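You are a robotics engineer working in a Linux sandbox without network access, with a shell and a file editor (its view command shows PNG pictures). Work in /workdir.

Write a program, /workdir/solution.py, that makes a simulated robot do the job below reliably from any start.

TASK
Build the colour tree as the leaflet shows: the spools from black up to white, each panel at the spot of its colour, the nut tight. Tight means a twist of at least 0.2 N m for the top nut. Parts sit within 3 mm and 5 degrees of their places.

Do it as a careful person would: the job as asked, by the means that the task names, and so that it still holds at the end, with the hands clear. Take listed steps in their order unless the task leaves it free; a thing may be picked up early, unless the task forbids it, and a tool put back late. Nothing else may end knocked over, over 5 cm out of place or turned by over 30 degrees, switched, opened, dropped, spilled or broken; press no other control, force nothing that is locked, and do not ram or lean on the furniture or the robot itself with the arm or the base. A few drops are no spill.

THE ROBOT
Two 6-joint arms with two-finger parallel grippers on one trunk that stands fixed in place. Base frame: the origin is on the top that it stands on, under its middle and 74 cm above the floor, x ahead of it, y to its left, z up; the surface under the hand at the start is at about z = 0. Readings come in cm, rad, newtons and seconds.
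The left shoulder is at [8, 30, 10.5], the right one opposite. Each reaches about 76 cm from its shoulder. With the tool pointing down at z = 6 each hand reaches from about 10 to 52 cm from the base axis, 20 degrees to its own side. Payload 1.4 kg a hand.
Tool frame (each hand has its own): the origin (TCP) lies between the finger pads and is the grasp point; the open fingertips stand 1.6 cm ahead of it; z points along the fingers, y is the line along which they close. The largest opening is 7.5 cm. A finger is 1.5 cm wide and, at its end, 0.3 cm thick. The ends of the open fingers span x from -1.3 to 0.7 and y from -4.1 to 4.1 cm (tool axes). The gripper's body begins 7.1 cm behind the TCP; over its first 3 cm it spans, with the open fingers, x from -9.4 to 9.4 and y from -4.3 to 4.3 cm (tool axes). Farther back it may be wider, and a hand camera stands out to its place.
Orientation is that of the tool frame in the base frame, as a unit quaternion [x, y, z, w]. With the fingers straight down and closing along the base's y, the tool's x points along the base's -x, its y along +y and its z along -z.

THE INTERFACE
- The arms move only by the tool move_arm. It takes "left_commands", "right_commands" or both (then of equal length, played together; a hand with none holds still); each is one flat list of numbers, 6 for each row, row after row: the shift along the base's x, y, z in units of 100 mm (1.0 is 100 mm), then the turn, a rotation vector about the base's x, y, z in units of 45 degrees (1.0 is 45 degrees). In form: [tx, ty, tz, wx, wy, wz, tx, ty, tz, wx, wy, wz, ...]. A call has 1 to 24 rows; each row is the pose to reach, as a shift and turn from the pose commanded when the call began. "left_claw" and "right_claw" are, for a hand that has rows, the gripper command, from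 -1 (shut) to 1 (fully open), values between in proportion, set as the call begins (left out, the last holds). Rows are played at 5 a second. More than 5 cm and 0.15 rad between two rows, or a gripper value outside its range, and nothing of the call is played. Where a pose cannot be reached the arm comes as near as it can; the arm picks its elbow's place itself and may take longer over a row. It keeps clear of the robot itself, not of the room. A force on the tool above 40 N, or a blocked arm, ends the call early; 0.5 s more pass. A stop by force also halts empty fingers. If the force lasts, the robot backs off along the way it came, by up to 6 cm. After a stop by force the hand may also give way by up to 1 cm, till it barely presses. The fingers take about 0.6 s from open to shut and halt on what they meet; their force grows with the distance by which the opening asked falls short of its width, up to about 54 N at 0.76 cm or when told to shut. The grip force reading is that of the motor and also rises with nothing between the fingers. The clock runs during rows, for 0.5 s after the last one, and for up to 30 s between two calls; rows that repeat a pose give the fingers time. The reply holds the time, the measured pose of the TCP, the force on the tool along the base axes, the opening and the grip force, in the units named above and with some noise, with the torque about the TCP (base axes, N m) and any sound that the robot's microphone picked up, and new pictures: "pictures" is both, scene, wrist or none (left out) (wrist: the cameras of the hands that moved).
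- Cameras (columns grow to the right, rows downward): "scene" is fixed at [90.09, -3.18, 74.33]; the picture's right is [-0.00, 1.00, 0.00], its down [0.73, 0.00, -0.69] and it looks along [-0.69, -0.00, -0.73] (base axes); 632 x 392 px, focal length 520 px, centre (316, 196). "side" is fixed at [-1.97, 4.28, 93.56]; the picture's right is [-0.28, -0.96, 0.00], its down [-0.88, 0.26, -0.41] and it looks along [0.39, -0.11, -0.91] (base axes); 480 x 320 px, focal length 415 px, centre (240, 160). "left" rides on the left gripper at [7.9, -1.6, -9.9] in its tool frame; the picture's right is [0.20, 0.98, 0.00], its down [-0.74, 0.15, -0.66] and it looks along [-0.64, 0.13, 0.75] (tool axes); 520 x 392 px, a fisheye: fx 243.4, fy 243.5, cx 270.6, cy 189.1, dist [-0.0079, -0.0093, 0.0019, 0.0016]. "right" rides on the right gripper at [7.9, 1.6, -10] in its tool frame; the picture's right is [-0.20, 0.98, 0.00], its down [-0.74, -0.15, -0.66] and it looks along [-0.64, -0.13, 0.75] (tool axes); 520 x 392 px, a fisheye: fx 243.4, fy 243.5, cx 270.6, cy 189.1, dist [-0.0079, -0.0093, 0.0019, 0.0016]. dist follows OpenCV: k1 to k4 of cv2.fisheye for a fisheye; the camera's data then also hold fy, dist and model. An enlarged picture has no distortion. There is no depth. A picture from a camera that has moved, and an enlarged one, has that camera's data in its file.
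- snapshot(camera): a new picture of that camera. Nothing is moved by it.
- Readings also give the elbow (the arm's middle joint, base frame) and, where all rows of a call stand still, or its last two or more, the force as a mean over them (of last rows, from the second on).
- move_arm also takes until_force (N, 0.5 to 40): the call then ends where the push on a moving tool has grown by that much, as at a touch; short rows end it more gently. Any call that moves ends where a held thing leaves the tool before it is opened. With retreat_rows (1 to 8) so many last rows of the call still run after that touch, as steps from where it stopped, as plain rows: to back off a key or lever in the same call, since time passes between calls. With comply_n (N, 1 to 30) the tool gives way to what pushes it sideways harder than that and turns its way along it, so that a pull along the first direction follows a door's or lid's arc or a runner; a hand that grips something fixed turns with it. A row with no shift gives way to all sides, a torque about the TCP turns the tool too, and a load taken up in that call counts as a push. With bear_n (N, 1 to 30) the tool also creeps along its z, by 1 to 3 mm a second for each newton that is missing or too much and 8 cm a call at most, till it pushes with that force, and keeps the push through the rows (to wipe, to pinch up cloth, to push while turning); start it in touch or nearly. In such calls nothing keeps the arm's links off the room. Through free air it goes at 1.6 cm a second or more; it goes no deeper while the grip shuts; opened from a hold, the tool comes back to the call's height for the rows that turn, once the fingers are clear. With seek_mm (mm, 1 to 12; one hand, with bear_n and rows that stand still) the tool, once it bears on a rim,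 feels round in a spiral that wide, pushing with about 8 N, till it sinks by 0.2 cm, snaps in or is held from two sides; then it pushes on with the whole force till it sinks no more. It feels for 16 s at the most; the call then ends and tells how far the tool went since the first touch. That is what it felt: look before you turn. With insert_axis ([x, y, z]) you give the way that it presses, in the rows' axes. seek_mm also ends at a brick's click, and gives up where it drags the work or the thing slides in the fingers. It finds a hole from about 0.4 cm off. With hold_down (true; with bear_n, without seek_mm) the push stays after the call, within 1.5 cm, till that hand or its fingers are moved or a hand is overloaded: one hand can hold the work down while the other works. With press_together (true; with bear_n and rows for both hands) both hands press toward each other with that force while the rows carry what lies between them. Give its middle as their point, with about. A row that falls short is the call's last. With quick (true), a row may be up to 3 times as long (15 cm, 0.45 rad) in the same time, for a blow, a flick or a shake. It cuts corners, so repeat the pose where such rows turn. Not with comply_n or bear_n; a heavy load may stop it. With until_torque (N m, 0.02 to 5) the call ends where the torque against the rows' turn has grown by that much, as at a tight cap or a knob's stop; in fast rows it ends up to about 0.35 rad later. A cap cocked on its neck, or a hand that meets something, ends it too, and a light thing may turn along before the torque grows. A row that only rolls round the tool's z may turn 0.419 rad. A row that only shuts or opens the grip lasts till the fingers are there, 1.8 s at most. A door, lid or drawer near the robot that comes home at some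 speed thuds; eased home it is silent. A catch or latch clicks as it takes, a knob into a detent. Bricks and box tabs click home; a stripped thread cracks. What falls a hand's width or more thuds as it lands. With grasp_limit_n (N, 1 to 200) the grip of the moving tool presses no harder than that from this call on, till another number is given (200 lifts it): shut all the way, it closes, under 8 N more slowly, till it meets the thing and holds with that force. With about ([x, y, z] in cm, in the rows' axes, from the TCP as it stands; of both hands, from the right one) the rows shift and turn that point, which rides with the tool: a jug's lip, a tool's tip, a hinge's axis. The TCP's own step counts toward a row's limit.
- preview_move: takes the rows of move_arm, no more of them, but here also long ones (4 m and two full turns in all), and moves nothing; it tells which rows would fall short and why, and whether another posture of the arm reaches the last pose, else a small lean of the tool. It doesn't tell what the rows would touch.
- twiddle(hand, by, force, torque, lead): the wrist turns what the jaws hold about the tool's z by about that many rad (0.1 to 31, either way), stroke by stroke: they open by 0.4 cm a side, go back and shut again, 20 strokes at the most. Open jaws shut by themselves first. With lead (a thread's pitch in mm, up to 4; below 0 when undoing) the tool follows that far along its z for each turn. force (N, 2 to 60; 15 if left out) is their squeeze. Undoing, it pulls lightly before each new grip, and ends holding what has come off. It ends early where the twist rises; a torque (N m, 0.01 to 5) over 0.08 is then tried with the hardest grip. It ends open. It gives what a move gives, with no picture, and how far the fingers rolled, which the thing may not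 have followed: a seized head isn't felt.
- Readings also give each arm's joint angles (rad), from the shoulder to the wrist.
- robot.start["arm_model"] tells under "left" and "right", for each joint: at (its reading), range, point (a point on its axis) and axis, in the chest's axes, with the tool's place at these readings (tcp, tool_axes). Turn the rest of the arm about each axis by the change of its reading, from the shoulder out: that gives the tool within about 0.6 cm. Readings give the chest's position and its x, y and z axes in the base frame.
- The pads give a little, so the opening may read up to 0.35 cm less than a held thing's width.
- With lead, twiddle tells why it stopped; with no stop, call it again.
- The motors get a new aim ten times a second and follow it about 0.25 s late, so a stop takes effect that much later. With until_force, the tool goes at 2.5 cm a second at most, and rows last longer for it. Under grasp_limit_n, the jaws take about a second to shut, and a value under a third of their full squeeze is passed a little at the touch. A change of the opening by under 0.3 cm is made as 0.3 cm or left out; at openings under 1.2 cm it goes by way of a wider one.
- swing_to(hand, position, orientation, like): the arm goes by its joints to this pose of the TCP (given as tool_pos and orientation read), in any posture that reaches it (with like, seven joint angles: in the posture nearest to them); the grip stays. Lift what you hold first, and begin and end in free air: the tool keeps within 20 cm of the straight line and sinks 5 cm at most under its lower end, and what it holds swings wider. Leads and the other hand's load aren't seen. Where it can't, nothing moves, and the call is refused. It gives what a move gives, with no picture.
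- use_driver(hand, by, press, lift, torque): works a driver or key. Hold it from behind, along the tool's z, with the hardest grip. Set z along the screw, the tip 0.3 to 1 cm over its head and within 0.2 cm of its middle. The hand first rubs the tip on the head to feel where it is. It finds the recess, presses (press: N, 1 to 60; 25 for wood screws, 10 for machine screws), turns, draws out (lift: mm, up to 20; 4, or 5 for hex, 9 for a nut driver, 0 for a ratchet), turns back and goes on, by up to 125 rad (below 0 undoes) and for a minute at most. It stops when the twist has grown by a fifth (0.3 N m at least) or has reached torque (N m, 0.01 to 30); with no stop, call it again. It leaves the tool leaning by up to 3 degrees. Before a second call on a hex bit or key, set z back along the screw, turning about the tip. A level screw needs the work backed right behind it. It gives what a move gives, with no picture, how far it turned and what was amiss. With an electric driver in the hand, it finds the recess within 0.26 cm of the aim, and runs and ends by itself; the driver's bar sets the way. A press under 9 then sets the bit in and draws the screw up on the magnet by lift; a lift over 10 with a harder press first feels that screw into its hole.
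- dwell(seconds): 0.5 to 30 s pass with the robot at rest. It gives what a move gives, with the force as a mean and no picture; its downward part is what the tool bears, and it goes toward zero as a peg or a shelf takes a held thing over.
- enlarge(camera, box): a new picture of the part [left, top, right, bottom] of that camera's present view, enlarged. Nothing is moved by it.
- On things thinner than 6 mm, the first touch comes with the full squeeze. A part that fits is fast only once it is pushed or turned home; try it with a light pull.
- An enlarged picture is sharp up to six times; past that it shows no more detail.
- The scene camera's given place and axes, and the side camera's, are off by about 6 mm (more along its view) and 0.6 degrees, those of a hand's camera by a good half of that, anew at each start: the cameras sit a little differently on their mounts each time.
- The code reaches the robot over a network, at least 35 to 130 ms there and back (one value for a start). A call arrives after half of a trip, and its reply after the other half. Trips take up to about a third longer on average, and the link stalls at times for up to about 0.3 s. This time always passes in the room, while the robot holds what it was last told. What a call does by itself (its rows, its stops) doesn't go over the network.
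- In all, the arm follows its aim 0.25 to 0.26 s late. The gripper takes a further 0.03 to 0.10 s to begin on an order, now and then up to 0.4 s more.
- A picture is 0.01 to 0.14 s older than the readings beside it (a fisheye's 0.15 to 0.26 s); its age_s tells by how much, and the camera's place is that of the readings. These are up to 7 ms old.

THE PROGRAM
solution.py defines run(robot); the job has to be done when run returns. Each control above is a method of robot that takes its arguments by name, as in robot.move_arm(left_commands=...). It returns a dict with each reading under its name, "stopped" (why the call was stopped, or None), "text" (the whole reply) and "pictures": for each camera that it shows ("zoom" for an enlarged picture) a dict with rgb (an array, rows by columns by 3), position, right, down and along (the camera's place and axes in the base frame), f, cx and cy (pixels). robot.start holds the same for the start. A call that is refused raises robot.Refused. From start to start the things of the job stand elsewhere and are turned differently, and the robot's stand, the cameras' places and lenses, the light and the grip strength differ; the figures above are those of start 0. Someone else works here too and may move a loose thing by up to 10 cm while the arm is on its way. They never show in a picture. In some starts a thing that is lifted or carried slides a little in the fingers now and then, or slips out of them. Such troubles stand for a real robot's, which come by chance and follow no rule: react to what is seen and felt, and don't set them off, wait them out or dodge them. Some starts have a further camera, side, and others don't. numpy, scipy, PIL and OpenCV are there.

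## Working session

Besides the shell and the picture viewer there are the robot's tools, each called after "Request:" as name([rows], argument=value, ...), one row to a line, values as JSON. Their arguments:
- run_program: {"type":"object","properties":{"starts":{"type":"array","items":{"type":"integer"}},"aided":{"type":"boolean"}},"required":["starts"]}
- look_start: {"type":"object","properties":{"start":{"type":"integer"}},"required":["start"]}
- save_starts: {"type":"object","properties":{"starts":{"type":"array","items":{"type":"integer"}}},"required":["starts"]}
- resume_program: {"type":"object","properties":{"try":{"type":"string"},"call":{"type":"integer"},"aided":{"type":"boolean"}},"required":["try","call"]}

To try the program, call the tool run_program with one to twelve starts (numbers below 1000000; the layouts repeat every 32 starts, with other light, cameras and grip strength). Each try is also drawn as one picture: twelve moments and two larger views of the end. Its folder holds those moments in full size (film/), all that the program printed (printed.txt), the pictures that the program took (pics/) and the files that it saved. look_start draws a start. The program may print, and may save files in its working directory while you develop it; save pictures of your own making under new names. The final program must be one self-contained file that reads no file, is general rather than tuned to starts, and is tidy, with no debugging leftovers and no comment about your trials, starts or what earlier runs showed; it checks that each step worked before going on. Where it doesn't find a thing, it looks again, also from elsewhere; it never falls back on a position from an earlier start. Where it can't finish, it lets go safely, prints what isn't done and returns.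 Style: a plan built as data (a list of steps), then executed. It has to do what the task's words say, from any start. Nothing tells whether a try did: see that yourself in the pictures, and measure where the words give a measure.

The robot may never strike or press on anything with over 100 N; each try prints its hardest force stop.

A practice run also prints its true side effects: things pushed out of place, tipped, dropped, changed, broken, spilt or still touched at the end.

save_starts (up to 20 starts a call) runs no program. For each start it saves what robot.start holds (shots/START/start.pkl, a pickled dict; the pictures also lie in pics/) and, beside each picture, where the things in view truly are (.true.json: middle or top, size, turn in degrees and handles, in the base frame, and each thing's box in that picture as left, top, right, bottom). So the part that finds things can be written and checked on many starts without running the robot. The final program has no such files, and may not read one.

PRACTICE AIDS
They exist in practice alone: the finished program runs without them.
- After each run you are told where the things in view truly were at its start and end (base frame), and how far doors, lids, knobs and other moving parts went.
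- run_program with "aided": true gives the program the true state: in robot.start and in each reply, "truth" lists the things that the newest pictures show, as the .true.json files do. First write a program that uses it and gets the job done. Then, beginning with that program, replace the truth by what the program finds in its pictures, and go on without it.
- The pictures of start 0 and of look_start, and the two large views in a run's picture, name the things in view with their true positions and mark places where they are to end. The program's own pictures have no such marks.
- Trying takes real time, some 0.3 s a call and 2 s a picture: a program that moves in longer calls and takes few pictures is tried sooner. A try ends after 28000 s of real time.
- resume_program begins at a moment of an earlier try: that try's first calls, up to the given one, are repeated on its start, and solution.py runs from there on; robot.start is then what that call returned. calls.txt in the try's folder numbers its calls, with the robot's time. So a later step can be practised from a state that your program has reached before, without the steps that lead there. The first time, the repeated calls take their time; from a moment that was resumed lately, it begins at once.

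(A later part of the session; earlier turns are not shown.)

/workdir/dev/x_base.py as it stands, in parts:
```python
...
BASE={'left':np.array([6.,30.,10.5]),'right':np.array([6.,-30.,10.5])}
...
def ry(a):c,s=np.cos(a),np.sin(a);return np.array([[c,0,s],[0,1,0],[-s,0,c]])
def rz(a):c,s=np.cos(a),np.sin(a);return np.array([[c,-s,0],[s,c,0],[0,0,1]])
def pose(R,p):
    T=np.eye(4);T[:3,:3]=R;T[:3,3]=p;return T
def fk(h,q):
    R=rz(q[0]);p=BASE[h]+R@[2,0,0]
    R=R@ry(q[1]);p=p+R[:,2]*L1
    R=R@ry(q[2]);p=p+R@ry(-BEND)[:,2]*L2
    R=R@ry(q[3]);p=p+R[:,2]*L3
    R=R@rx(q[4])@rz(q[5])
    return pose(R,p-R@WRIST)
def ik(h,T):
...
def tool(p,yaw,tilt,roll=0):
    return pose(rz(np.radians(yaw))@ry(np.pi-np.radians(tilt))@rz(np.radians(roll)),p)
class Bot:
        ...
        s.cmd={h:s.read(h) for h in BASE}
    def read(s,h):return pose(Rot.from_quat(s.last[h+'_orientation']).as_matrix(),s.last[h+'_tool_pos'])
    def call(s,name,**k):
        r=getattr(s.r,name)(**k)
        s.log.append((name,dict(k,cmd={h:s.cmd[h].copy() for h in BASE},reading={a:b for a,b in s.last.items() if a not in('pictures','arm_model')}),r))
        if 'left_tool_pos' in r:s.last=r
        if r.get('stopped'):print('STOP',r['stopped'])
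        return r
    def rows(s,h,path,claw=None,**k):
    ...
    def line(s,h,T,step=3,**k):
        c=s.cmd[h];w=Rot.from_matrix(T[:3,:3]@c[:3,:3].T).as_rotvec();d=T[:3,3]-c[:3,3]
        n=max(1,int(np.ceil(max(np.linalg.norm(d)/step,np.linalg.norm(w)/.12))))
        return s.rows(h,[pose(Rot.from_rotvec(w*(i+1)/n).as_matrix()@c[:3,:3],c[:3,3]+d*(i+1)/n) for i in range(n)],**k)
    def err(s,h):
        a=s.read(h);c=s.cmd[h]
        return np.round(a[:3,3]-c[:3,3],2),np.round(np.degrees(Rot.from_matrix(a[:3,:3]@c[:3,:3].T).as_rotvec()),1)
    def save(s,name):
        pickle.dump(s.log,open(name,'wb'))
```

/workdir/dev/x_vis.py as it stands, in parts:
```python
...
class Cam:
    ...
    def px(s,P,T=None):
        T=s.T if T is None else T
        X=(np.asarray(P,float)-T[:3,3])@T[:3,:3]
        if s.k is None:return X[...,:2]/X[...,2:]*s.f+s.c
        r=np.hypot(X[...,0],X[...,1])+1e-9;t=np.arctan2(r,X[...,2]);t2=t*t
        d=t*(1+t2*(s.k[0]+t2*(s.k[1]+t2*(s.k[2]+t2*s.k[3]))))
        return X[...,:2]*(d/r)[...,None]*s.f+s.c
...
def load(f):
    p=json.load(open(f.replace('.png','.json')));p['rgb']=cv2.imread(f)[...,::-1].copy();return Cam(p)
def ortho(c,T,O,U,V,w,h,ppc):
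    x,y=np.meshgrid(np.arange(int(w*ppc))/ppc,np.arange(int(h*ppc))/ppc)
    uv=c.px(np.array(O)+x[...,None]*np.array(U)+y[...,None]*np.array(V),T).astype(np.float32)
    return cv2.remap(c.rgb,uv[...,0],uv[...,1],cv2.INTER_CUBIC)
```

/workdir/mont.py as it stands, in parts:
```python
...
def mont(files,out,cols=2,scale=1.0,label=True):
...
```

View /tmp/a.png

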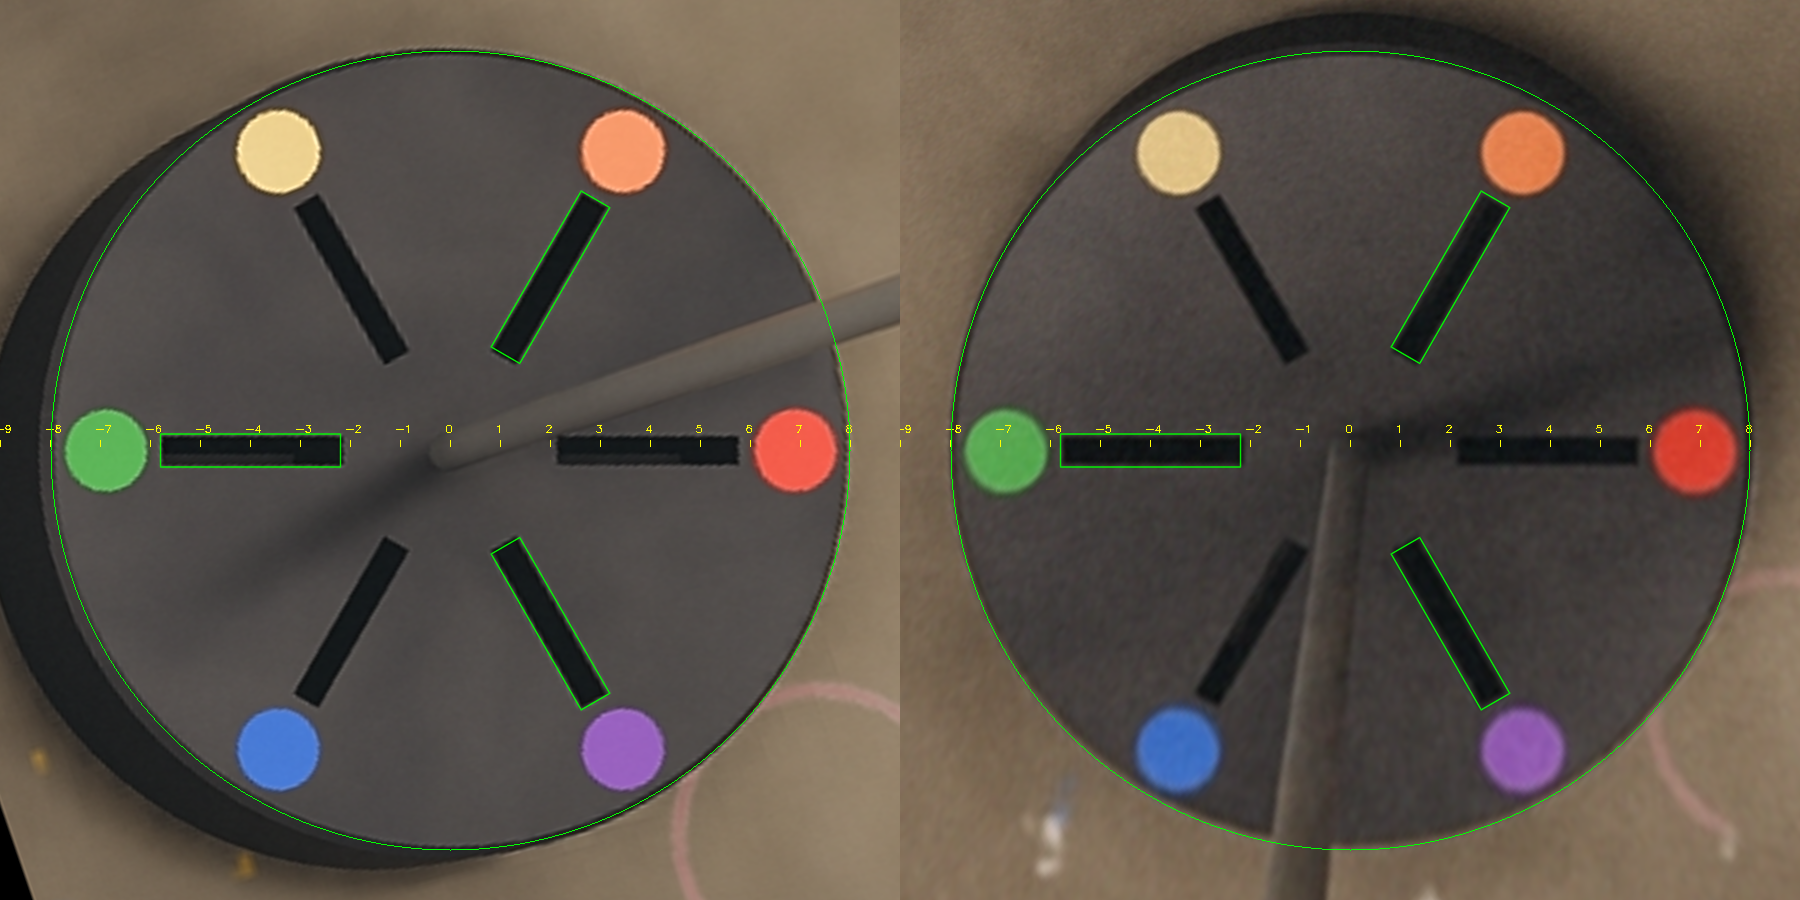

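View /tmp/b.png

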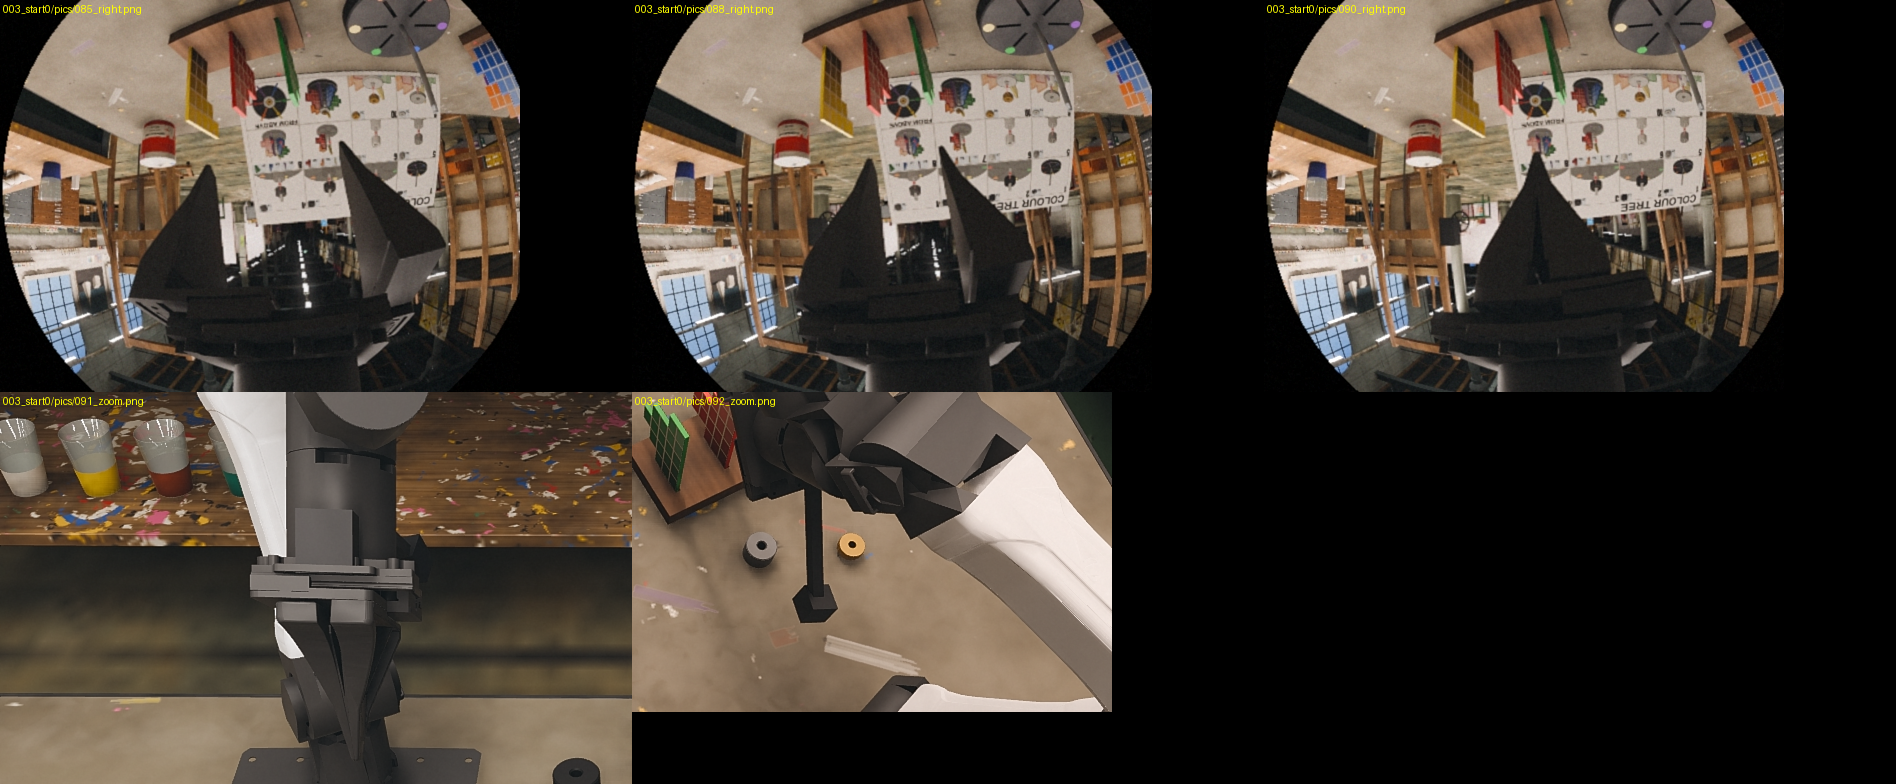

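```bash
cd /workdir; cat > dev/x_tool.py <<'EOF'
def zoom(b,cam,P,size,ref=None):
    c=Cam(b.log[0][2]['pictures'][cam]) if ref is None else ref
    u=c.px(P);r=size*c.f[0]/np.linalg.norm(np.array(P)-c.T[:3,3]);h,w=c.rgb.shape[:2];a=r*w/h
    box=[max(0,u[0]-a),max(0,u[1]-r),min(w,u[0]+a),min(h,u[1]+r)]
    return b.call('enlarge',camera=cam,box=[int(round(x)) for x in box])
def hzoom(b,h,P,size):
    c=Cam(b.call('snapshot',camera=h)['pictures'][h]);return zoom(b,h,P,size,c)
def settle(b,h,T,n=2,**k):
    b.line(h,T,**k)
    for i in range(n):
        a=b.read(h);c=b.cmd[h]
        b.line(h,pose(T[:3,:3]@a[:3,:3].T@c[:3,:3],c[:3,3]+T[:3,3]-a[:3,3]))
def truth(b,name):
    r=b.call('snapshot',camera='scene')
    return [t for t in r['truth'] if name in t['name']][0]
EOF
cat > dev/e2.py <<'EOF'
def run(robot):
    b=Bot(robot)
    for h in BASE:
        c=b.cmd[h].copy();c[2,3]+=3;b.line(h,c)
    b.line('left',tool([30,36,26],0,40));b.line('right',tool([30,-30,26],0,40))
    h='right'
    # gripper seen side on and face on
    for T in (tool([25,-2,24],90,60),pose(rz(np.pi/2)@rz(0)@ry(np.pi/2)@rz(np.radians(-46)),[30,2,30]),pose(rz(np.pi/2)@ry(np.pi/2)@rz(np.radians(44)),[30,2,30])):
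        print(ik(h,T));b.line(h,T);b.call('dwell',seconds=.5);zoom(b,'scene',(T@[0,0,-10,1])[:3],13)
    b.line(h,tool([36,-6,22],38,35));b.line(h,tool([38,-5,18],38,35));b.call('dwell',seconds=.5);hzoom(b,h,[40,-3.3,15.5],2.5)
    b.line(h,tool([30,-22,22],0,35));b.line(h,tool([29,-27,6],0,20));b.call('dwell',seconds=.5);hzoom(b,h,[30.2,-26.7,1.2],3)
    b.line(h,tool([27,-36,5],0,30));b.call('dwell',seconds=.5);hzoom(b,h,[27.9,-36.2,1],3)
    b.line(h,tool([30,-26,20],0,30))
    b.line(h,tool([40,-20,19],11,25),claw=0)
    settle(b,h,tool([41,-19.8,16],11,25));b.call('snapshot',camera=h)
    settle(b,h,tool([41,-19.8,12],11,25));b.call('snapshot',camera=h)
    r=b.rows(h,[b.cmd[h]]*5,claw=-1);print(r['right_gripper_width'],r['right_gripper_force']);b.call('snapshot',camera=h);print(truth(b,'green'))
    c=b.cmd[h].copy();c[2,3]+=5;b.line(h,c,step=1);print(truth(b,'green'))
    b.line(h,tool([38,-20,30],11,35))
    T=tool([30,-5,30],90,45);b.line(h,T);t=truth(b,'green');print(t,b.last['right_tool_pos']);zoom(b,'scene',t['centre'],8);b.call('snapshot',camera=h);zoom(b,'scene',np.array(t['centre'])-[0,0,6],3);zoom(b,'side',t['centre'],8)
    b.call('enlarge',camera=h,box=[170,0,370,150])
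    b.save('log.pkl')
EOF
cat dev/x_base.py dev/x_vis.py dev/x_tool.py dev/e2.py > solution.py
```

```text
(no output)
```

Request:
run_program(starts=[0], aided=true)

```text
start 0: the program ran to its end; ended at 49 s after 50 calls; force stops 0; side effects: ct green is still touched; picture: runs/004_start0/film.png
truly, at the start (base frame, cm): colour tree foot middle [40.0, -3.3, 8.2], turned 161.0 degrees; black spool middle [8.1, -11.7, 1.2], turned -48.0 degrees; dark grey spool middle [21.2, 2.6, 1.2], turned 59.0 degrees; middle grey spool middle [30.2, -26.7, 1.2], turned -100.0 degrees; light grey spool middle [15.1, -3.5, 1.2], turned 4.0 degrees; white spool middle [16.7, 9.6, 1.2], turned -3.0 degrees; red colour panel middle [43.7, -25.5, 7.4], turned 11.0 degrees; orange colour panel middle [44.5, 19.7, 7.4], turned -33.0 degrees; yellow colour panel middle [44.9, -31.6, 7.4], turned 11.0 degrees; green colour panel middle [42.5, -19.5, 7.4], turned 11.0 degrees; blue colour panel middle [41.1, 14.5, 7.4], turned -33.0 degrees; purple colour panel middle [47.9, 25.1, 7.3], turned -33.0 degrees; top disc middle [25.2, 18.5, 0.4], turned -100.0 degrees; top nut middle [27.9, -36.2, 0.9], turned -19.0 degrees; slotted stand middle [43.3, 20.2, 1.1], turned -33.0 degrees; slotted stand middle [42.5, -26.0, 1.1], turned 11.0 degrees
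truly, at the end (base frame, cm): colour tree foot middle [40.0, -3.3, 8.2], turned 161.0 degrees; black spool middle [8.1, -11.7, 1.2], turned -48.0 degrees; dark grey spool middle [21.2, 2.6, 1.2], turned 59.0 degrees; middle grey spool middle [30.2, -26.7, 1.2], turned -100.0 degrees; light grey spool middle [15.1, -3.5, 1.2], turned 4.0 degrees; white spool middle [16.7, 9.6, 1.2], turned -3.0 degrees; red colour panel middle [43.8, -25.6, 7.3], turned 12.0 degrees; orange colour panel middle [44.5, 19.7, 7.4], turned -33.0 degrees; yellow colour panel middle [45.1, -31.7, 7.3], turned 12.0 degrees; green colour panel middle [30.6, -2.4, 25.9], turned 91.0 degrees; blue colour panel middle [41.1, 14.5, 7.4], turned -33.0 degrees; purple colour panel middle [47.9, 25.1, 7.3], turned -33.0 degrees; top disc middle [25.2, 18.5, 0.4], turned -100.0 degrees; top nut middle [27.9, -36.2, 0.9], turned -19.0 degrees; slotted stand middle [43.3, 20.2, 1.1], turned -33.0 degrees; slotted stand middle [42.7, -26.1, 1.1], turned 12.0 degrees
[ 0.6936397  -0.28619917  1.88717436  0.7043138  -0.72871001 -0.54140571]
[ 0.63558534 -0.33262094  2.23876628 -0.33534901 -0.93521099 -0.80285146]
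[ 0.51661105 -0.12376228  2.07527916 -0.38072055 -1.05418528  0.76794487]
0.42 53.6
{'name': 'green colour panel', 'centre': [42.5, -19.6, 7.4], 'size': [7.5, 0.5, 13.5], 'yaw': 13.0, 'tilt': 2, 'foot_top_z': [0.6, 14.1]}
{'name': 'green colour panel', 'centre': [42.9, -19.5, 12.7], 'size': [7.5, 0.5, 13.5], 'yaw': 13.0, 'tilt': 3, 'foot_top_z': [5.8, 19.5]}
{'name': 'green colour panel', 'centre': [30.7, -2.4, 25.9], 'size': [7.5, 0.5, 13.5], 'yaw': 91.0, 'tilt': 17, 'foot_top_z': [18.3, 33.4]} [30.4, -5.2, 30.13]
```

```bash
cd /workdir; cat > dev/m2.py <<'EOF'
import sys;sys.path.insert(0,'dev')
from x_vis import *
from x_base import *
L=pickle.load(open('runs/004_start0/log.pkl','rb'))
P=[(n,k,r) for n,k,r in L[1:] if r.get('pictures')]
print([(i,n,k['camera']) for i,(n,k,r) in enumerate(P)])
def rd(k,h):return pose(Rot.from_quat(k['reading'][h+'_orientation']).as_matrix(),k['reading'][h+'_tool_pos'])
out=[]
for i,ax in ((1,0),(2,1)):
    n,k,r=P[i];c=Cam(r['pictures']['zoom']);T=rd(k,'right')
    O=np.array([0,0,-30.]);O[ax]=-14
    im=ortho(c,c.T,(T@np.r_[O,1])[:3],T[:3,ax],T[:3,2],28,34,20)
    for x in range(-14,14,2):cv2.line(im,((x+14)*20,0),((x+14)*20,680),(0,255,0) if x else (255,0,0),1) if x%4==0 else 0;cv2.putText(im,str(x),((x+14)*20,12),0,.4,(255,255,0))
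    for z in range(-30,4,2):cv2.line(im,(0,(z+30)*20),(560,(z+30)*20),(0,255,0) if z else (255,0,0),1) if z%4==0 else 0;cv2.putText(im,str(z),(0,(z+30)*20),0,.4,(255,255,0))
    out.append(im)
cv2.imwrite('/tmp/a.png',np.hstack(out)[...,::-1])
fs=[]
for i in (4,6,8,9,10,11,15,16,17,18,19):
    if i<len(P):
        cv2.imwrite(f'/tmp/p{i}.png',list(P[i][2]['pictures'].values())[0]['rgb'][...,::-1]);fs.append(f'/tmp/p{i}.png')
sys.path.insert(0,'.');from mont import mont
mont(fs,'/tmp/b.png',4,.8)
EOF
python3 dev/m2.py
```

```text
[(0, 'enlarge', 'scene'), (1, 'enlarge', 'scene'), (2, 'enlarge', 'scene'), (3, 'snapshot', 'right'), (4, 'enlarge', 'right'), (5, 'snapshot', 'right'), (6, 'enlarge', 'right'), (7, 'snapshot', 'right'), (8, 'enlarge', 'right'), (9, 'snapshot', 'right'), (10, 'snapshot', 'right'), (11, 'snapshot', 'right'), (12, 'snapshot', 'scene'), (13, 'snapshot', 'scene'), (14, 'snapshot', 'scene'), (15, 'enlarge', 'scene'), (16, 'snapshot', 'right'), (17, 'enlarge', 'scene'), (18, 'enlarge', 'side'), (19, 'enlarge', 'right')]
```

View /tmp/a.png

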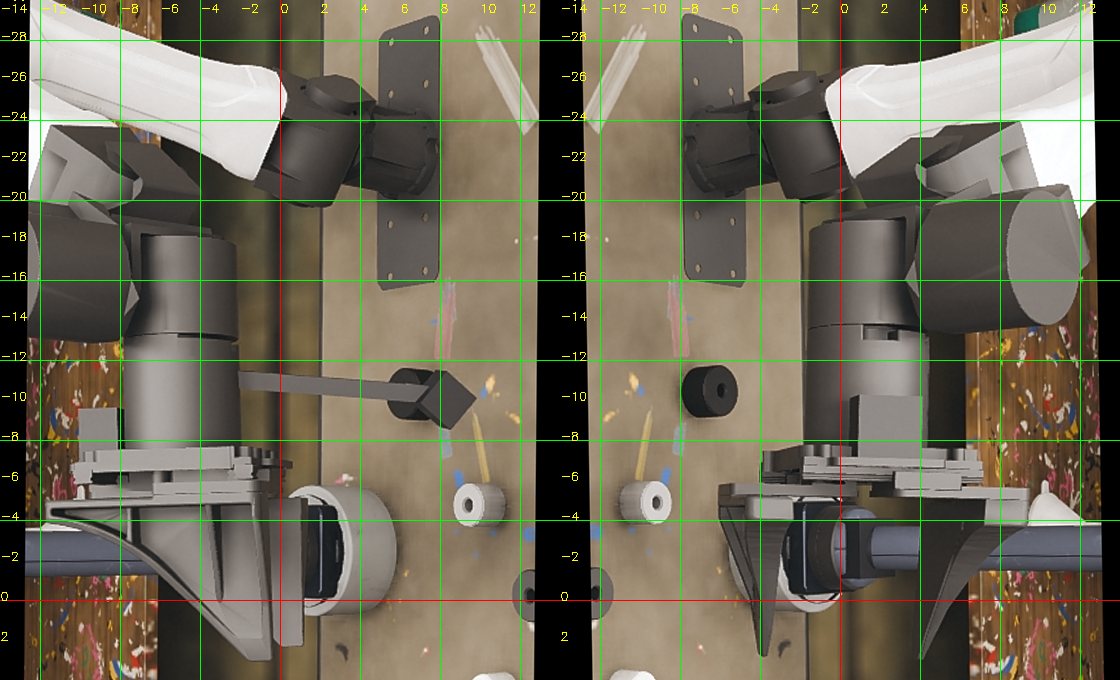

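View /tmp/b.png

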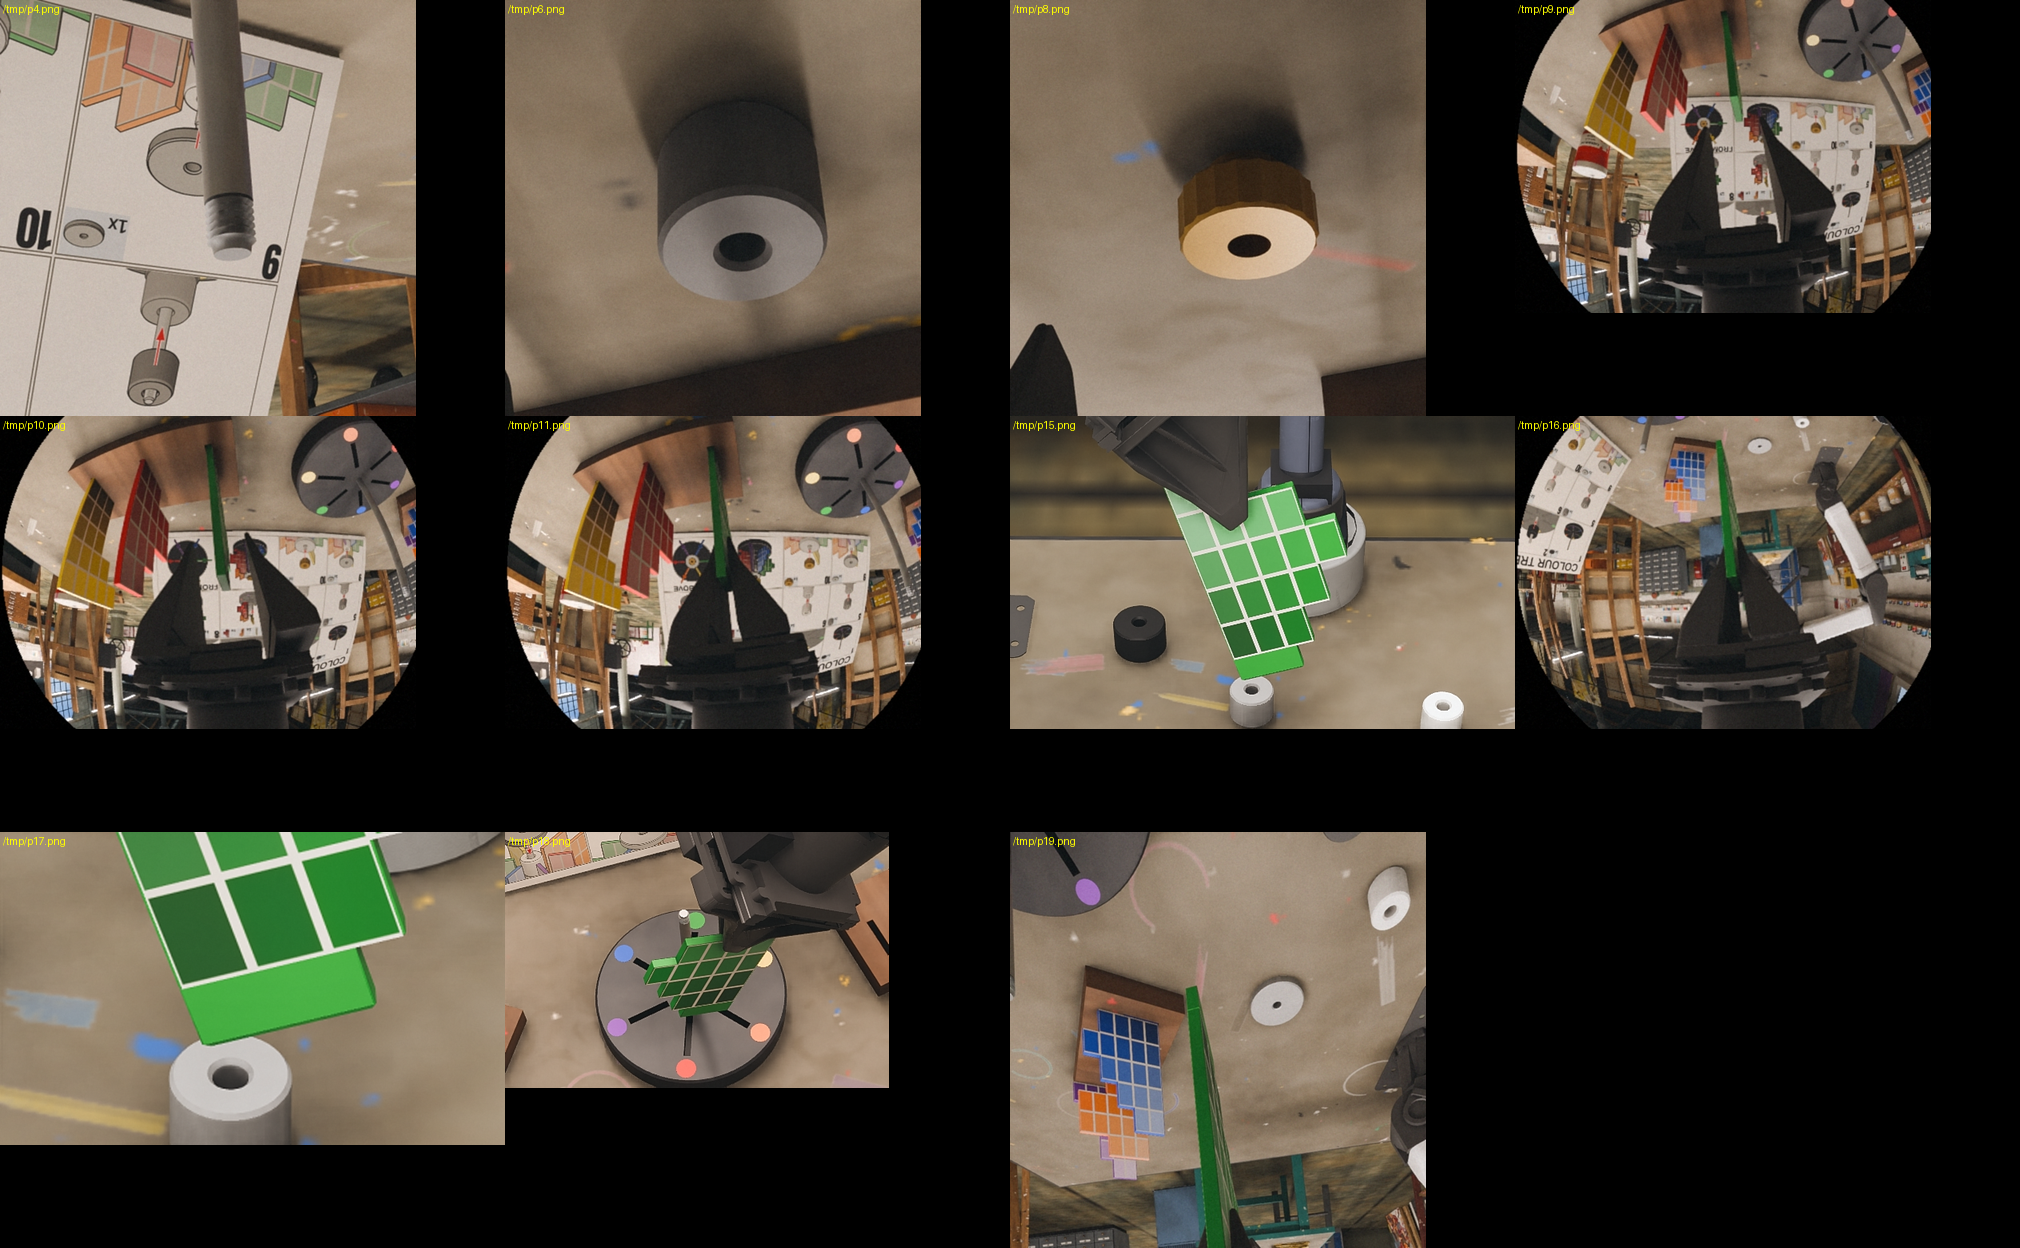

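```bash
cd /workdir; cat > dev/e3.py <<'EOF'
def run(robot):
    b=Bot(robot)
    for h in BASE:
        c=b.cmd[h].copy();c[2,3]+=3;b.line(h,c)
    b.line('left',tool([30,36,26],0,40));b.line('right',tool([30,-30,26],0,40))
    h='right'
    t=truth(b,'foot');F=np.array(t['centre']);d=F[:2]-BASE[h][:2];yaw=np.degrees(np.arctan2(d[1],d[0]))
    b.line(h,tool([F[0],F[1],22],yaw,35),claw=.2)
    settle(b,h,tool([F[0]+.3,F[1],14.5],yaw,35));b.call('snapshot',camera=h)
    r=b.rows(h,[b.cmd[h]]*5,claw=-1);print(r['right_gripper_width'],r['right_gripper_force'],truth(b,'foot'))
    c=b.cmd[h].copy()
    for a in (10,20,30,40):
        r=b.line(h,pose(rz(np.radians(a))@c[:3,:3],c[:3,3]));print(a,b.err(h),r[h+'_torque'],r[h+'_contact_force'],truth(b,'foot'))
    b.line(h,c)
    for dz in (.5,1,1.5,2,3):
        r=b.line(h,pose(c[:3,:3],c[:3,3]+[0,0,dz]));print(dz,b.err(h),r[h+'_torque'],r[h+'_contact_force'],truth(b,'foot'))
    for dx in (2,4,6,7):
        r=b.line(h,pose(c[:3,:3],c[:3,3]+[-dx,0,3]));print(dx,b.err(h),r[h+'_torque'],r[h+'_contact_force'],truth(b,'foot'))
    r=b.line(h,pose(c[:3,:3],c[:3,3]+[-7,0,0]),step=.5)
    b.rows(h,[b.cmd[h]]*5,claw=.2)
    b.line(h,tool([F[0]-7,F[1],22],yaw,35));print(truth(b,'foot'))
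    b.line(h,tool([30,-30,26],0,40))
    b.save('log.pkl')
EOF
cat dev/x_base.py dev/x_vis.py dev/x_tool.py dev/e3.py > solution.py
```

```text
(no output)
```

Request:
run_program(starts=[0], aided=true)

```text
start 0: the program ran to its end; ended at 35 s after 44 calls; force stops 0; side effects: none; picture: runs/005_start0/film.png
truly, at the start (base frame, cm): colour tree foot middle [40.0, -3.3, 8.2], turned 161.0 degrees; black spool middle [8.1, -11.7, 1.2], turned -48.0 degrees; dark grey spool middle [21.2, 2.6, 1.2], turned 59.0 degrees; middle grey spool middle [30.2, -26.7, 1.2], turned -100.0 degrees; light grey spool middle [15.1, -3.5, 1.2], turned 4.0 degrees; white spool middle [16.7, 9.6, 1.2], turned -3.0 degrees; red colour panel middle [43.7, -25.5, 7.4], turned 11.0 degrees; orange colour panel middle [44.5, 19.7, 7.4], turned -33.0 degrees; yellow colour panel middle [44.9, -31.6, 7.4], turned 11.0 degrees; green colour panel middle [42.5, -19.5, 7.4], turned 11.0 degrees; blue colour panel middle [41.1, 14.5, 7.4], turned -33.0 degrees; purple colour panel middle [47.9, 25.1, 7.3], turned -33.0 degrees; top disc middle [25.2, 18.5, 0.4], turned -100.0 degrees; top nut middle [27.9, -36.2, 0.9], turned -19.0 degrees; slotted stand middle [43.3, 20.2, 1.1], turned -33.0 degrees; slotted stand middle [42.5, -26.0, 1.1], turned 11.0 degrees
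truly, at the end (base frame, cm): colour tree foot middle [40.1, -3.6, 8.2], turned 159.0 degrees; black spool middle [8.1, -11.7, 1.2], turned -48.0 degrees; dark grey spool middle [21.2, 2.6, 1.2], turned 59.0 degrees; middle grey spool middle [30.2, -26.7, 1.2], turned -100.0 degrees; light grey spool middle [15.1, -3.5, 1.2], turned 4.0 degrees; white spool middle [16.7, 9.6, 1.2], turned -3.0 degrees; red colour panel middle [43.7, -25.5, 7.4], turned 11.0 degrees; orange colour panel middle [44.5, 19.7, 7.4], turned -33.0 degrees; yellow colour panel middle [44.9, -31.6, 7.4], turned 11.0 degrees; green colour panel middle [42.5, -19.5, 7.4], turned 11.0 degrees; blue colour panel middle [41.1, 14.5, 7.4], turned -33.0 degrees; purple colour panel middle [47.9, 25.1, 7.3], turned -33.0 degrees; top disc middle [25.2, 18.5, 0.4], turned -100.0 degrees; top nut middle [27.9, -36.2, 0.9], turned -19.0 degrees; slotted stand middle [42.5, -26.0, 1.1], turned 11.0 degrees; slotted stand middle [43.3, 20.2, 1.1], turned -33.0 degrees
1.3, -0.3] {'name': 'colour tree foot', 'centre': [40.0, -3.3, 8.2], 'size': [16.0, 16.0, 16.3], 'yaw': 161.0, 'tilt': 0, 'foot_top_z': [0.0, 16.3]}
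0.5 (array([ 0.28,  0.48, -0.37]), array([ 1.1, -0. ,  0.8])) [0.28, -0.05, 0.06] [1.0, -0.5, -13.0] {'name': 'colour tree foot', 'centre': [40.0, -3.3, 8.2], 'size': [16.0, 16.0, 16.3], 'yaw': 161.0, 'tilt': 0, 'foot_top_z': [0.0, 16.3]}
1 (array([ 0.3 ,  0.42, -0.78]), array([0.7, 0.2, 0.5])) [0.3, -0.14, 0.05] [2.9, 1.4, -19.3] {'name': 'colour tree foot', 'centre': [40.0, -3.3, 8.2], 'size': [16.0, 16.0, 16.3], 'yaw': 161.0, 'tilt': 0, 'foot_top_z': [0.0, 16.4]}
1.5 (array([ 0.02,  0.19, -1.07]), array([0. , 1. , 0.5])) [0.3, -0.11, 0.03] [3.2, 1.9, -20.7] {'name': 'colour tree foot', 'centre': [39.9, -3.5, 8.3], 'size': [16.0, 16.0, 16.3], 'yaw': 161.0, 'tilt': 1, 'foot_top_z': [-0.1, 16.8]}
2 (array([-0.26, -0.04, -1.35]), array([-0.7,  1.8,  0.4])) [0.29, -0.1, 0.06] [2.1, -0.5, -22.1] {'name': 'colour tree foot', 'centre': [39.7, -3.8, 8.5], 'size': [16.0, 16.0, 16.3], 'yaw': 159.0, 'tilt': 3, 'foot_top_z': [-0.2, 17.3]}
STOP stopped in row 1 (right hand): the held thing left the tool; the commanded pose is now the measured one
3 (array([ 0.08,  0.16, -0.23]), array([ 0.5, -0. ,  0.3])) [0.02, -0.03, 0.03] [-0.6, -1.2, -1.0] {'name': 'colour tree foot', 'centre': [40.1, -3.6, 8.2], 'size': [16.0, 16.0, 16.3], 'yaw': 159.0, 'tilt': 0, 'foot_top_z': [0.0, 16.3]}
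2 (array([-0.09,  0.1 , -0.53]), array([-0.1,  0.6,  1.1])) [-0.03, 0.06, 0.0] [1.6, 1.5, 1.2] {'name': 'colour tree foot', 'centre': [40.1, -3.6, 8.2], 'size': [16.0, 16.0, 16.3], 'yaw': 159.0, 'tilt': 0, 'foot_top_z': [0.0, 16.3]}
4 (array([-0.07,  0.11, -0.49]), array([-0.1,  0.7,  1.1])) [0.0, 0.03, 0.0] [2.0, 1.4, 2.1] {'name': 'colour tree foot', 'centre': [40.1, -3.6, 8.2], 'size': [16.0, 16.0, 16.3], 'yaw': 159.0, 'tilt': 0, 'foot_top_z': [0.0, 16.3]}
6 (array([-0.02,  0.09, -0.32]), array([0. , 0.5, 1.1])) [-0.05, 0.03, 0.05] [2.2, 0.2, 1.2] {'name': 'colour tree foot', 'centre': [40.1, -3.6, 8.2], 'size': [16.0, 16.0, 16.3], 'yaw': 159.0, 'tilt': 0, 'foot_top_z': [0.0, 16.3]}
7 (array([-0.1 ,  0.12, -0.3 ]), array([0. , 0.5, 1. ])) [0.0, 0.01, 0.06] [2.5, 0.6, 1.5] {'name': 'colour tree foot', 'centre': [40.1, -3.6, 8.2], 'size': [16.0, 16.0, 16.3], 'yaw': 159.0, 'tilt': 0, 'foot_top_z': [0.0, 16.3]}
{'name': 'colour tree foot', 'centre': [40.1, -3.6, 8.2], 'size': [16.0, 16.0, 16.3], 'yaw': 159.0, 'tilt': 0, 'foot_top_z': [0.0, 16.3]}
```

```bash
cd /workdir; cat runs/005_start0/printed.txt | sed "s/'name': 'colour tree foot', //; s/'size': \[16.0, 16.0, 16.3\], //; s/array//g" | cut -c1-200
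```

```text
0.72 53.4 {'centre': [40.0, -3.3, 8.2], 'yaw': 161.0, 'tilt': 0, 'foot_top_z': [0.0, 16.3]}
10 (([0.08, 0.17, 0.02]), ([ 1. ,  0.2, -2. ])) [0.23, 0.14, -0.13] [-1.2, -1.1, 0.0] {'centre': [40.0, -3.3, 8.2], 'yaw': 161.0, 'tilt': 0, 'foot_top_z': [0.0, 16.3]}
20 (([-0.03,  0.23,  0.04]), ([ 0.9,  0.7, -1.9])) [0.18, 0.13, -0.12] [-2.8, -0.7, 0.4] {'centre': [40.0, -3.3, 8.2], 'yaw': 161.0, 'tilt': 0, 'foot_top_z': [0.0, 16.3]}
30 (([-0.14,  0.32,  0.05]), ([ 1. ,  0.6, -1.7])) [0.07, 0.11, -0.11] [-2.5, 0.2, -0.8] {'centre': [40.0, -3.3, 8.2], 'yaw': 161.0, 'tilt': 0, 'foot_top_z': [0.0, 16.3]}
40 (([-0.3 ,  0.32,  0.1 ]), ([ 0.9,  1.3, -1.5])) [0.04, 0.07, -0.12] [-3.7, 1.3, -0.3] {'centre': [40.0, -3.3, 8.2], 'yaw': 161.0, 'tilt': 0, 'foot_top_z': [0.0, 16.3]}
0.5 (([ 0.28,  0.48, -0.37]), ([ 1.1, -0. ,  0.8])) [0.28, -0.05, 0.06] [1.0, -0.5, -13.0] {'centre': [40.0, -3.3, 8.2], 'yaw': 161.0, 'tilt': 0, 'foot_top_z': [0.0, 16.3]}
1 (([ 0.3 ,  0.42, -0.78]), ([0.7, 0.2, 0.5])) [0.3, -0.14, 0.05] [2.9, 1.4, -19.3] {'centre': [40.0, -3.3, 8.2], 'yaw': 161.0, 'tilt': 0, 'foot_top_z': [0.0, 16.4]}
1.5 (([ 0.02,  0.19, -1.07]), ([0. , 1. , 0.5])) [0.3, -0.11, 0.03] [3.2, 1.9, -20.7] {'centre': [39.9, -3.5, 8.3], 'yaw': 161.0, 'tilt': 1, 'foot_top_z': [-0.1, 16.8]}
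2 (([-0.26, -0.04, -1.35]), ([-0.7,  1.8,  0.4])) [0.29, -0.1, 0.06] [2.1, -0.5, -22.1] {'centre': [39.7, -3.8, 8.5], 'yaw': 159.0, 'tilt': 3, 'foot_top_z': [-0.2, 17.3]}
STOP stopped in row 1 (right hand): the held thing left the tool; the commanded pose is now the measured one
3 (([ 0.08,  0.16, -0.23]), ([ 0.5, -0. ,  0.3])) [0.02, -0.03, 0.03] [-0.6, -1.2, -1.0] {'centre': [40.1, -3.6, 8.2], 'yaw': 159.0, 'tilt': 0, 'foot_top_z': [0.0, 16.3]}
2 (([-0.09,  0.1 , -0.53]), ([-0.1,  0.6,  1.1])) [-0.03, 0.06, 0.0] [1.6, 1.5, 1.2] {'centre': [40.1, -3.6, 8.2], 'yaw': 159.0, 'tilt': 0, 'foot_top_z': [0.0, 16.3]}
4 (([-0.07,  0.11, -0.49]), ([-0.1,  0.7,  1.1])) [0.0, 0.03, 0.0] [2.0, 1.4, 2.1] {'centre': [40.1, -3.6, 8.2], 'yaw': 159.0, 'tilt': 0, 'foot_top_z': [0.0, 16.3]}
6 (([-0.02,  0.09, -0.32]), ([0. , 0.5, 1.1])) [-0.05, 0.03, 0.05] [2.2, 0.2, 1.2] {'centre': [40.1, -3.6, 8.2], 'yaw': 159.0, 'tilt': 0, 'foot_top_z': [0.0, 16.3]}
7 (([-0.1 ,  0.12, -0.3 ]), ([0. , 0.5, 1. ])) [0.0, 0.01, 0.06] [2.5, 0.6, 1.5] {'centre': [40.1, -3.6, 8.2], 'yaw': 159.0, 'tilt': 0, 'foot_top_z': [0.0, 16.3]}
{'centre': [40.1, -3.6, 8.2], 'yaw': 159.0, 'tilt': 0, 'foot_top_z': [0.0, 16.3]}
```

```bash
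cd /workdir; cat > dev/e4.py <<'EOF'
def jmove(b,h,T,hold=2):
    q0=ik(h,b.cmd[h]);q1=ik(h,T);n=2
    while True:
        path=[fk(h,q0+(q1-q0)*(i+1)/n) for i in range(n)]
        if all(np.linalg.norm(a[:3,3]-c[:3,3])<4 and Rot.from_matrix(a[:3,:3]@c[:3,:3].T).magnitude()<.14 for a,c in zip([b.cmd[h]]+path,path)):break
        n+=1
    return b.rows(h,path+[T]*hold)
def run(robot):
    b=Bot(robot);rng=np.random.default_rng(1)
    for h in BASE:
        c=b.cmd[h].copy();c[2,3]+=3;c[:3,:3]=c[:3,:3]@ry(-.1);b.line(h,c)
        q=ik(h,b.cmd[h]);jmove(b,h,fk(h,[q[0],-.3,1.55,1.15,0,0]))
    for t in robot.start['truth']:
        if 'stand' in t['name']:
            for cam in ('scene','side'):zoom(b,cam,np.array(t['centre'])+[0,0,6],10)
    t=truth(b,'foot');F=np.array(t['centre'])
    for h in BASE:
        d=F[:2]-BASE[h][:2];az=np.arctan2(d[1],d[0]);k=0;home=b.cmd[h]
        for i in range(3000):
            q=np.array([az+rng.uniform(-.5,.5),rng.uniform(-.3,.7),rng.uniform(.8,2),rng.uniform(.6,1.5),rng.uniform(-.7,.7),rng.uniform(-1.9,1.9)])
            T=fk(h,q);C=(T@[7.9,0,-9.9,1])[:3]
            if not(20.5<T[2,3]<30 and C[2]>21 and T[0,3]<F[0]+3):continue
            v=T[:3,:3].T@(np.r_[F[:2],2.2]-C);ang=np.degrees(np.arctan2(-v[0],v[2]))
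            if not(10<ang<32 and abs(v[1])<.6*np.linalg.norm(v) and np.linalg.norm(v)<36):continue
            q0=ik(h,b.cmd[h])
            if min(fk(h,q0+(q-q0)*s)[2,3] for s in np.linspace(0,1,10))<19.5:continue
            jmove(b,h,T);hzoom(b,h,np.r_[F[:2],4],13);k+=1
            if k in(3,9):
                for ax in (1,1,-1,-1,-1,1):
                    c=b.cmd[h].copy();c[:2,3]+=ax*.3*np.array([-np.sin(az),np.cos(az)]);b.rows(h,[c]*2);hzoom(b,h,np.r_[F[:2],4],13)
            if k==14:break
        jmove(b,h,home)
    b.save('log.pkl')
EOF
cat dev/x_base.py dev/x_vis.py dev/x_tool.py dev/e4.py > solution.py; python3 - <<'EOF'
import json,collections
S=collections.defaultdict(set)
for s in range(16):
    for t in json.load(open(f'/workdir/shots/{s}/pics/000_scene.true.json'))['things']:S[t['name']].add((tuple(t['size']),t['tilt']))
for k,v in S.items():print(k,v)
EOF
```

```text
colour tree foot {((16.0, 16.0, 16.3), 0)}
black spool {((3.8, 3.6, 2.4), 0)}
dark grey spool {((3.6, 3.4, 2.4), 0)}
middle grey spool {((3.3, 3.1, 2.4), 0)}
light grey spool {((3.0, 2.9, 2.4), 0)}
white spool {((2.8, 2.7, 2.4), 0)}
red colour panel {((7.5, 0.5, 13.5), 2), ((7.5, 0.5, 13.5), 4), ((7.5, 0.5, 13.5), 0)}
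orange colour panel {((7.5, 0.5, 13.5), 2), ((7.5, 0.5, 13.5), 4)}
yellow colour panel {((7.5, 0.5, 13.5), 2), ((7.5, 0.5, 13.5), 0)}
green colour panel {((7.5, 0.5, 13.5), 2), ((7.5, 0.5, 13.5), 3)}
blue colour panel {((7.5, 0.5, 13.5), 2)}
purple colour panel {((7.5, 0.5, 13.5), 2), ((7.5, 0.5, 13.5), 4)}
top disc {((5.6, 5.6, 0.8), 0)}
top nut {((2.8, 2.8, 1.7), 0)}
slotted stand {((9.5, 17.0, 2.2), 0)}
leaflet {((42.0, 19.3, 26.5), 0)}
paint pot {((9.4, 9.4, 10.0), 0)}
```

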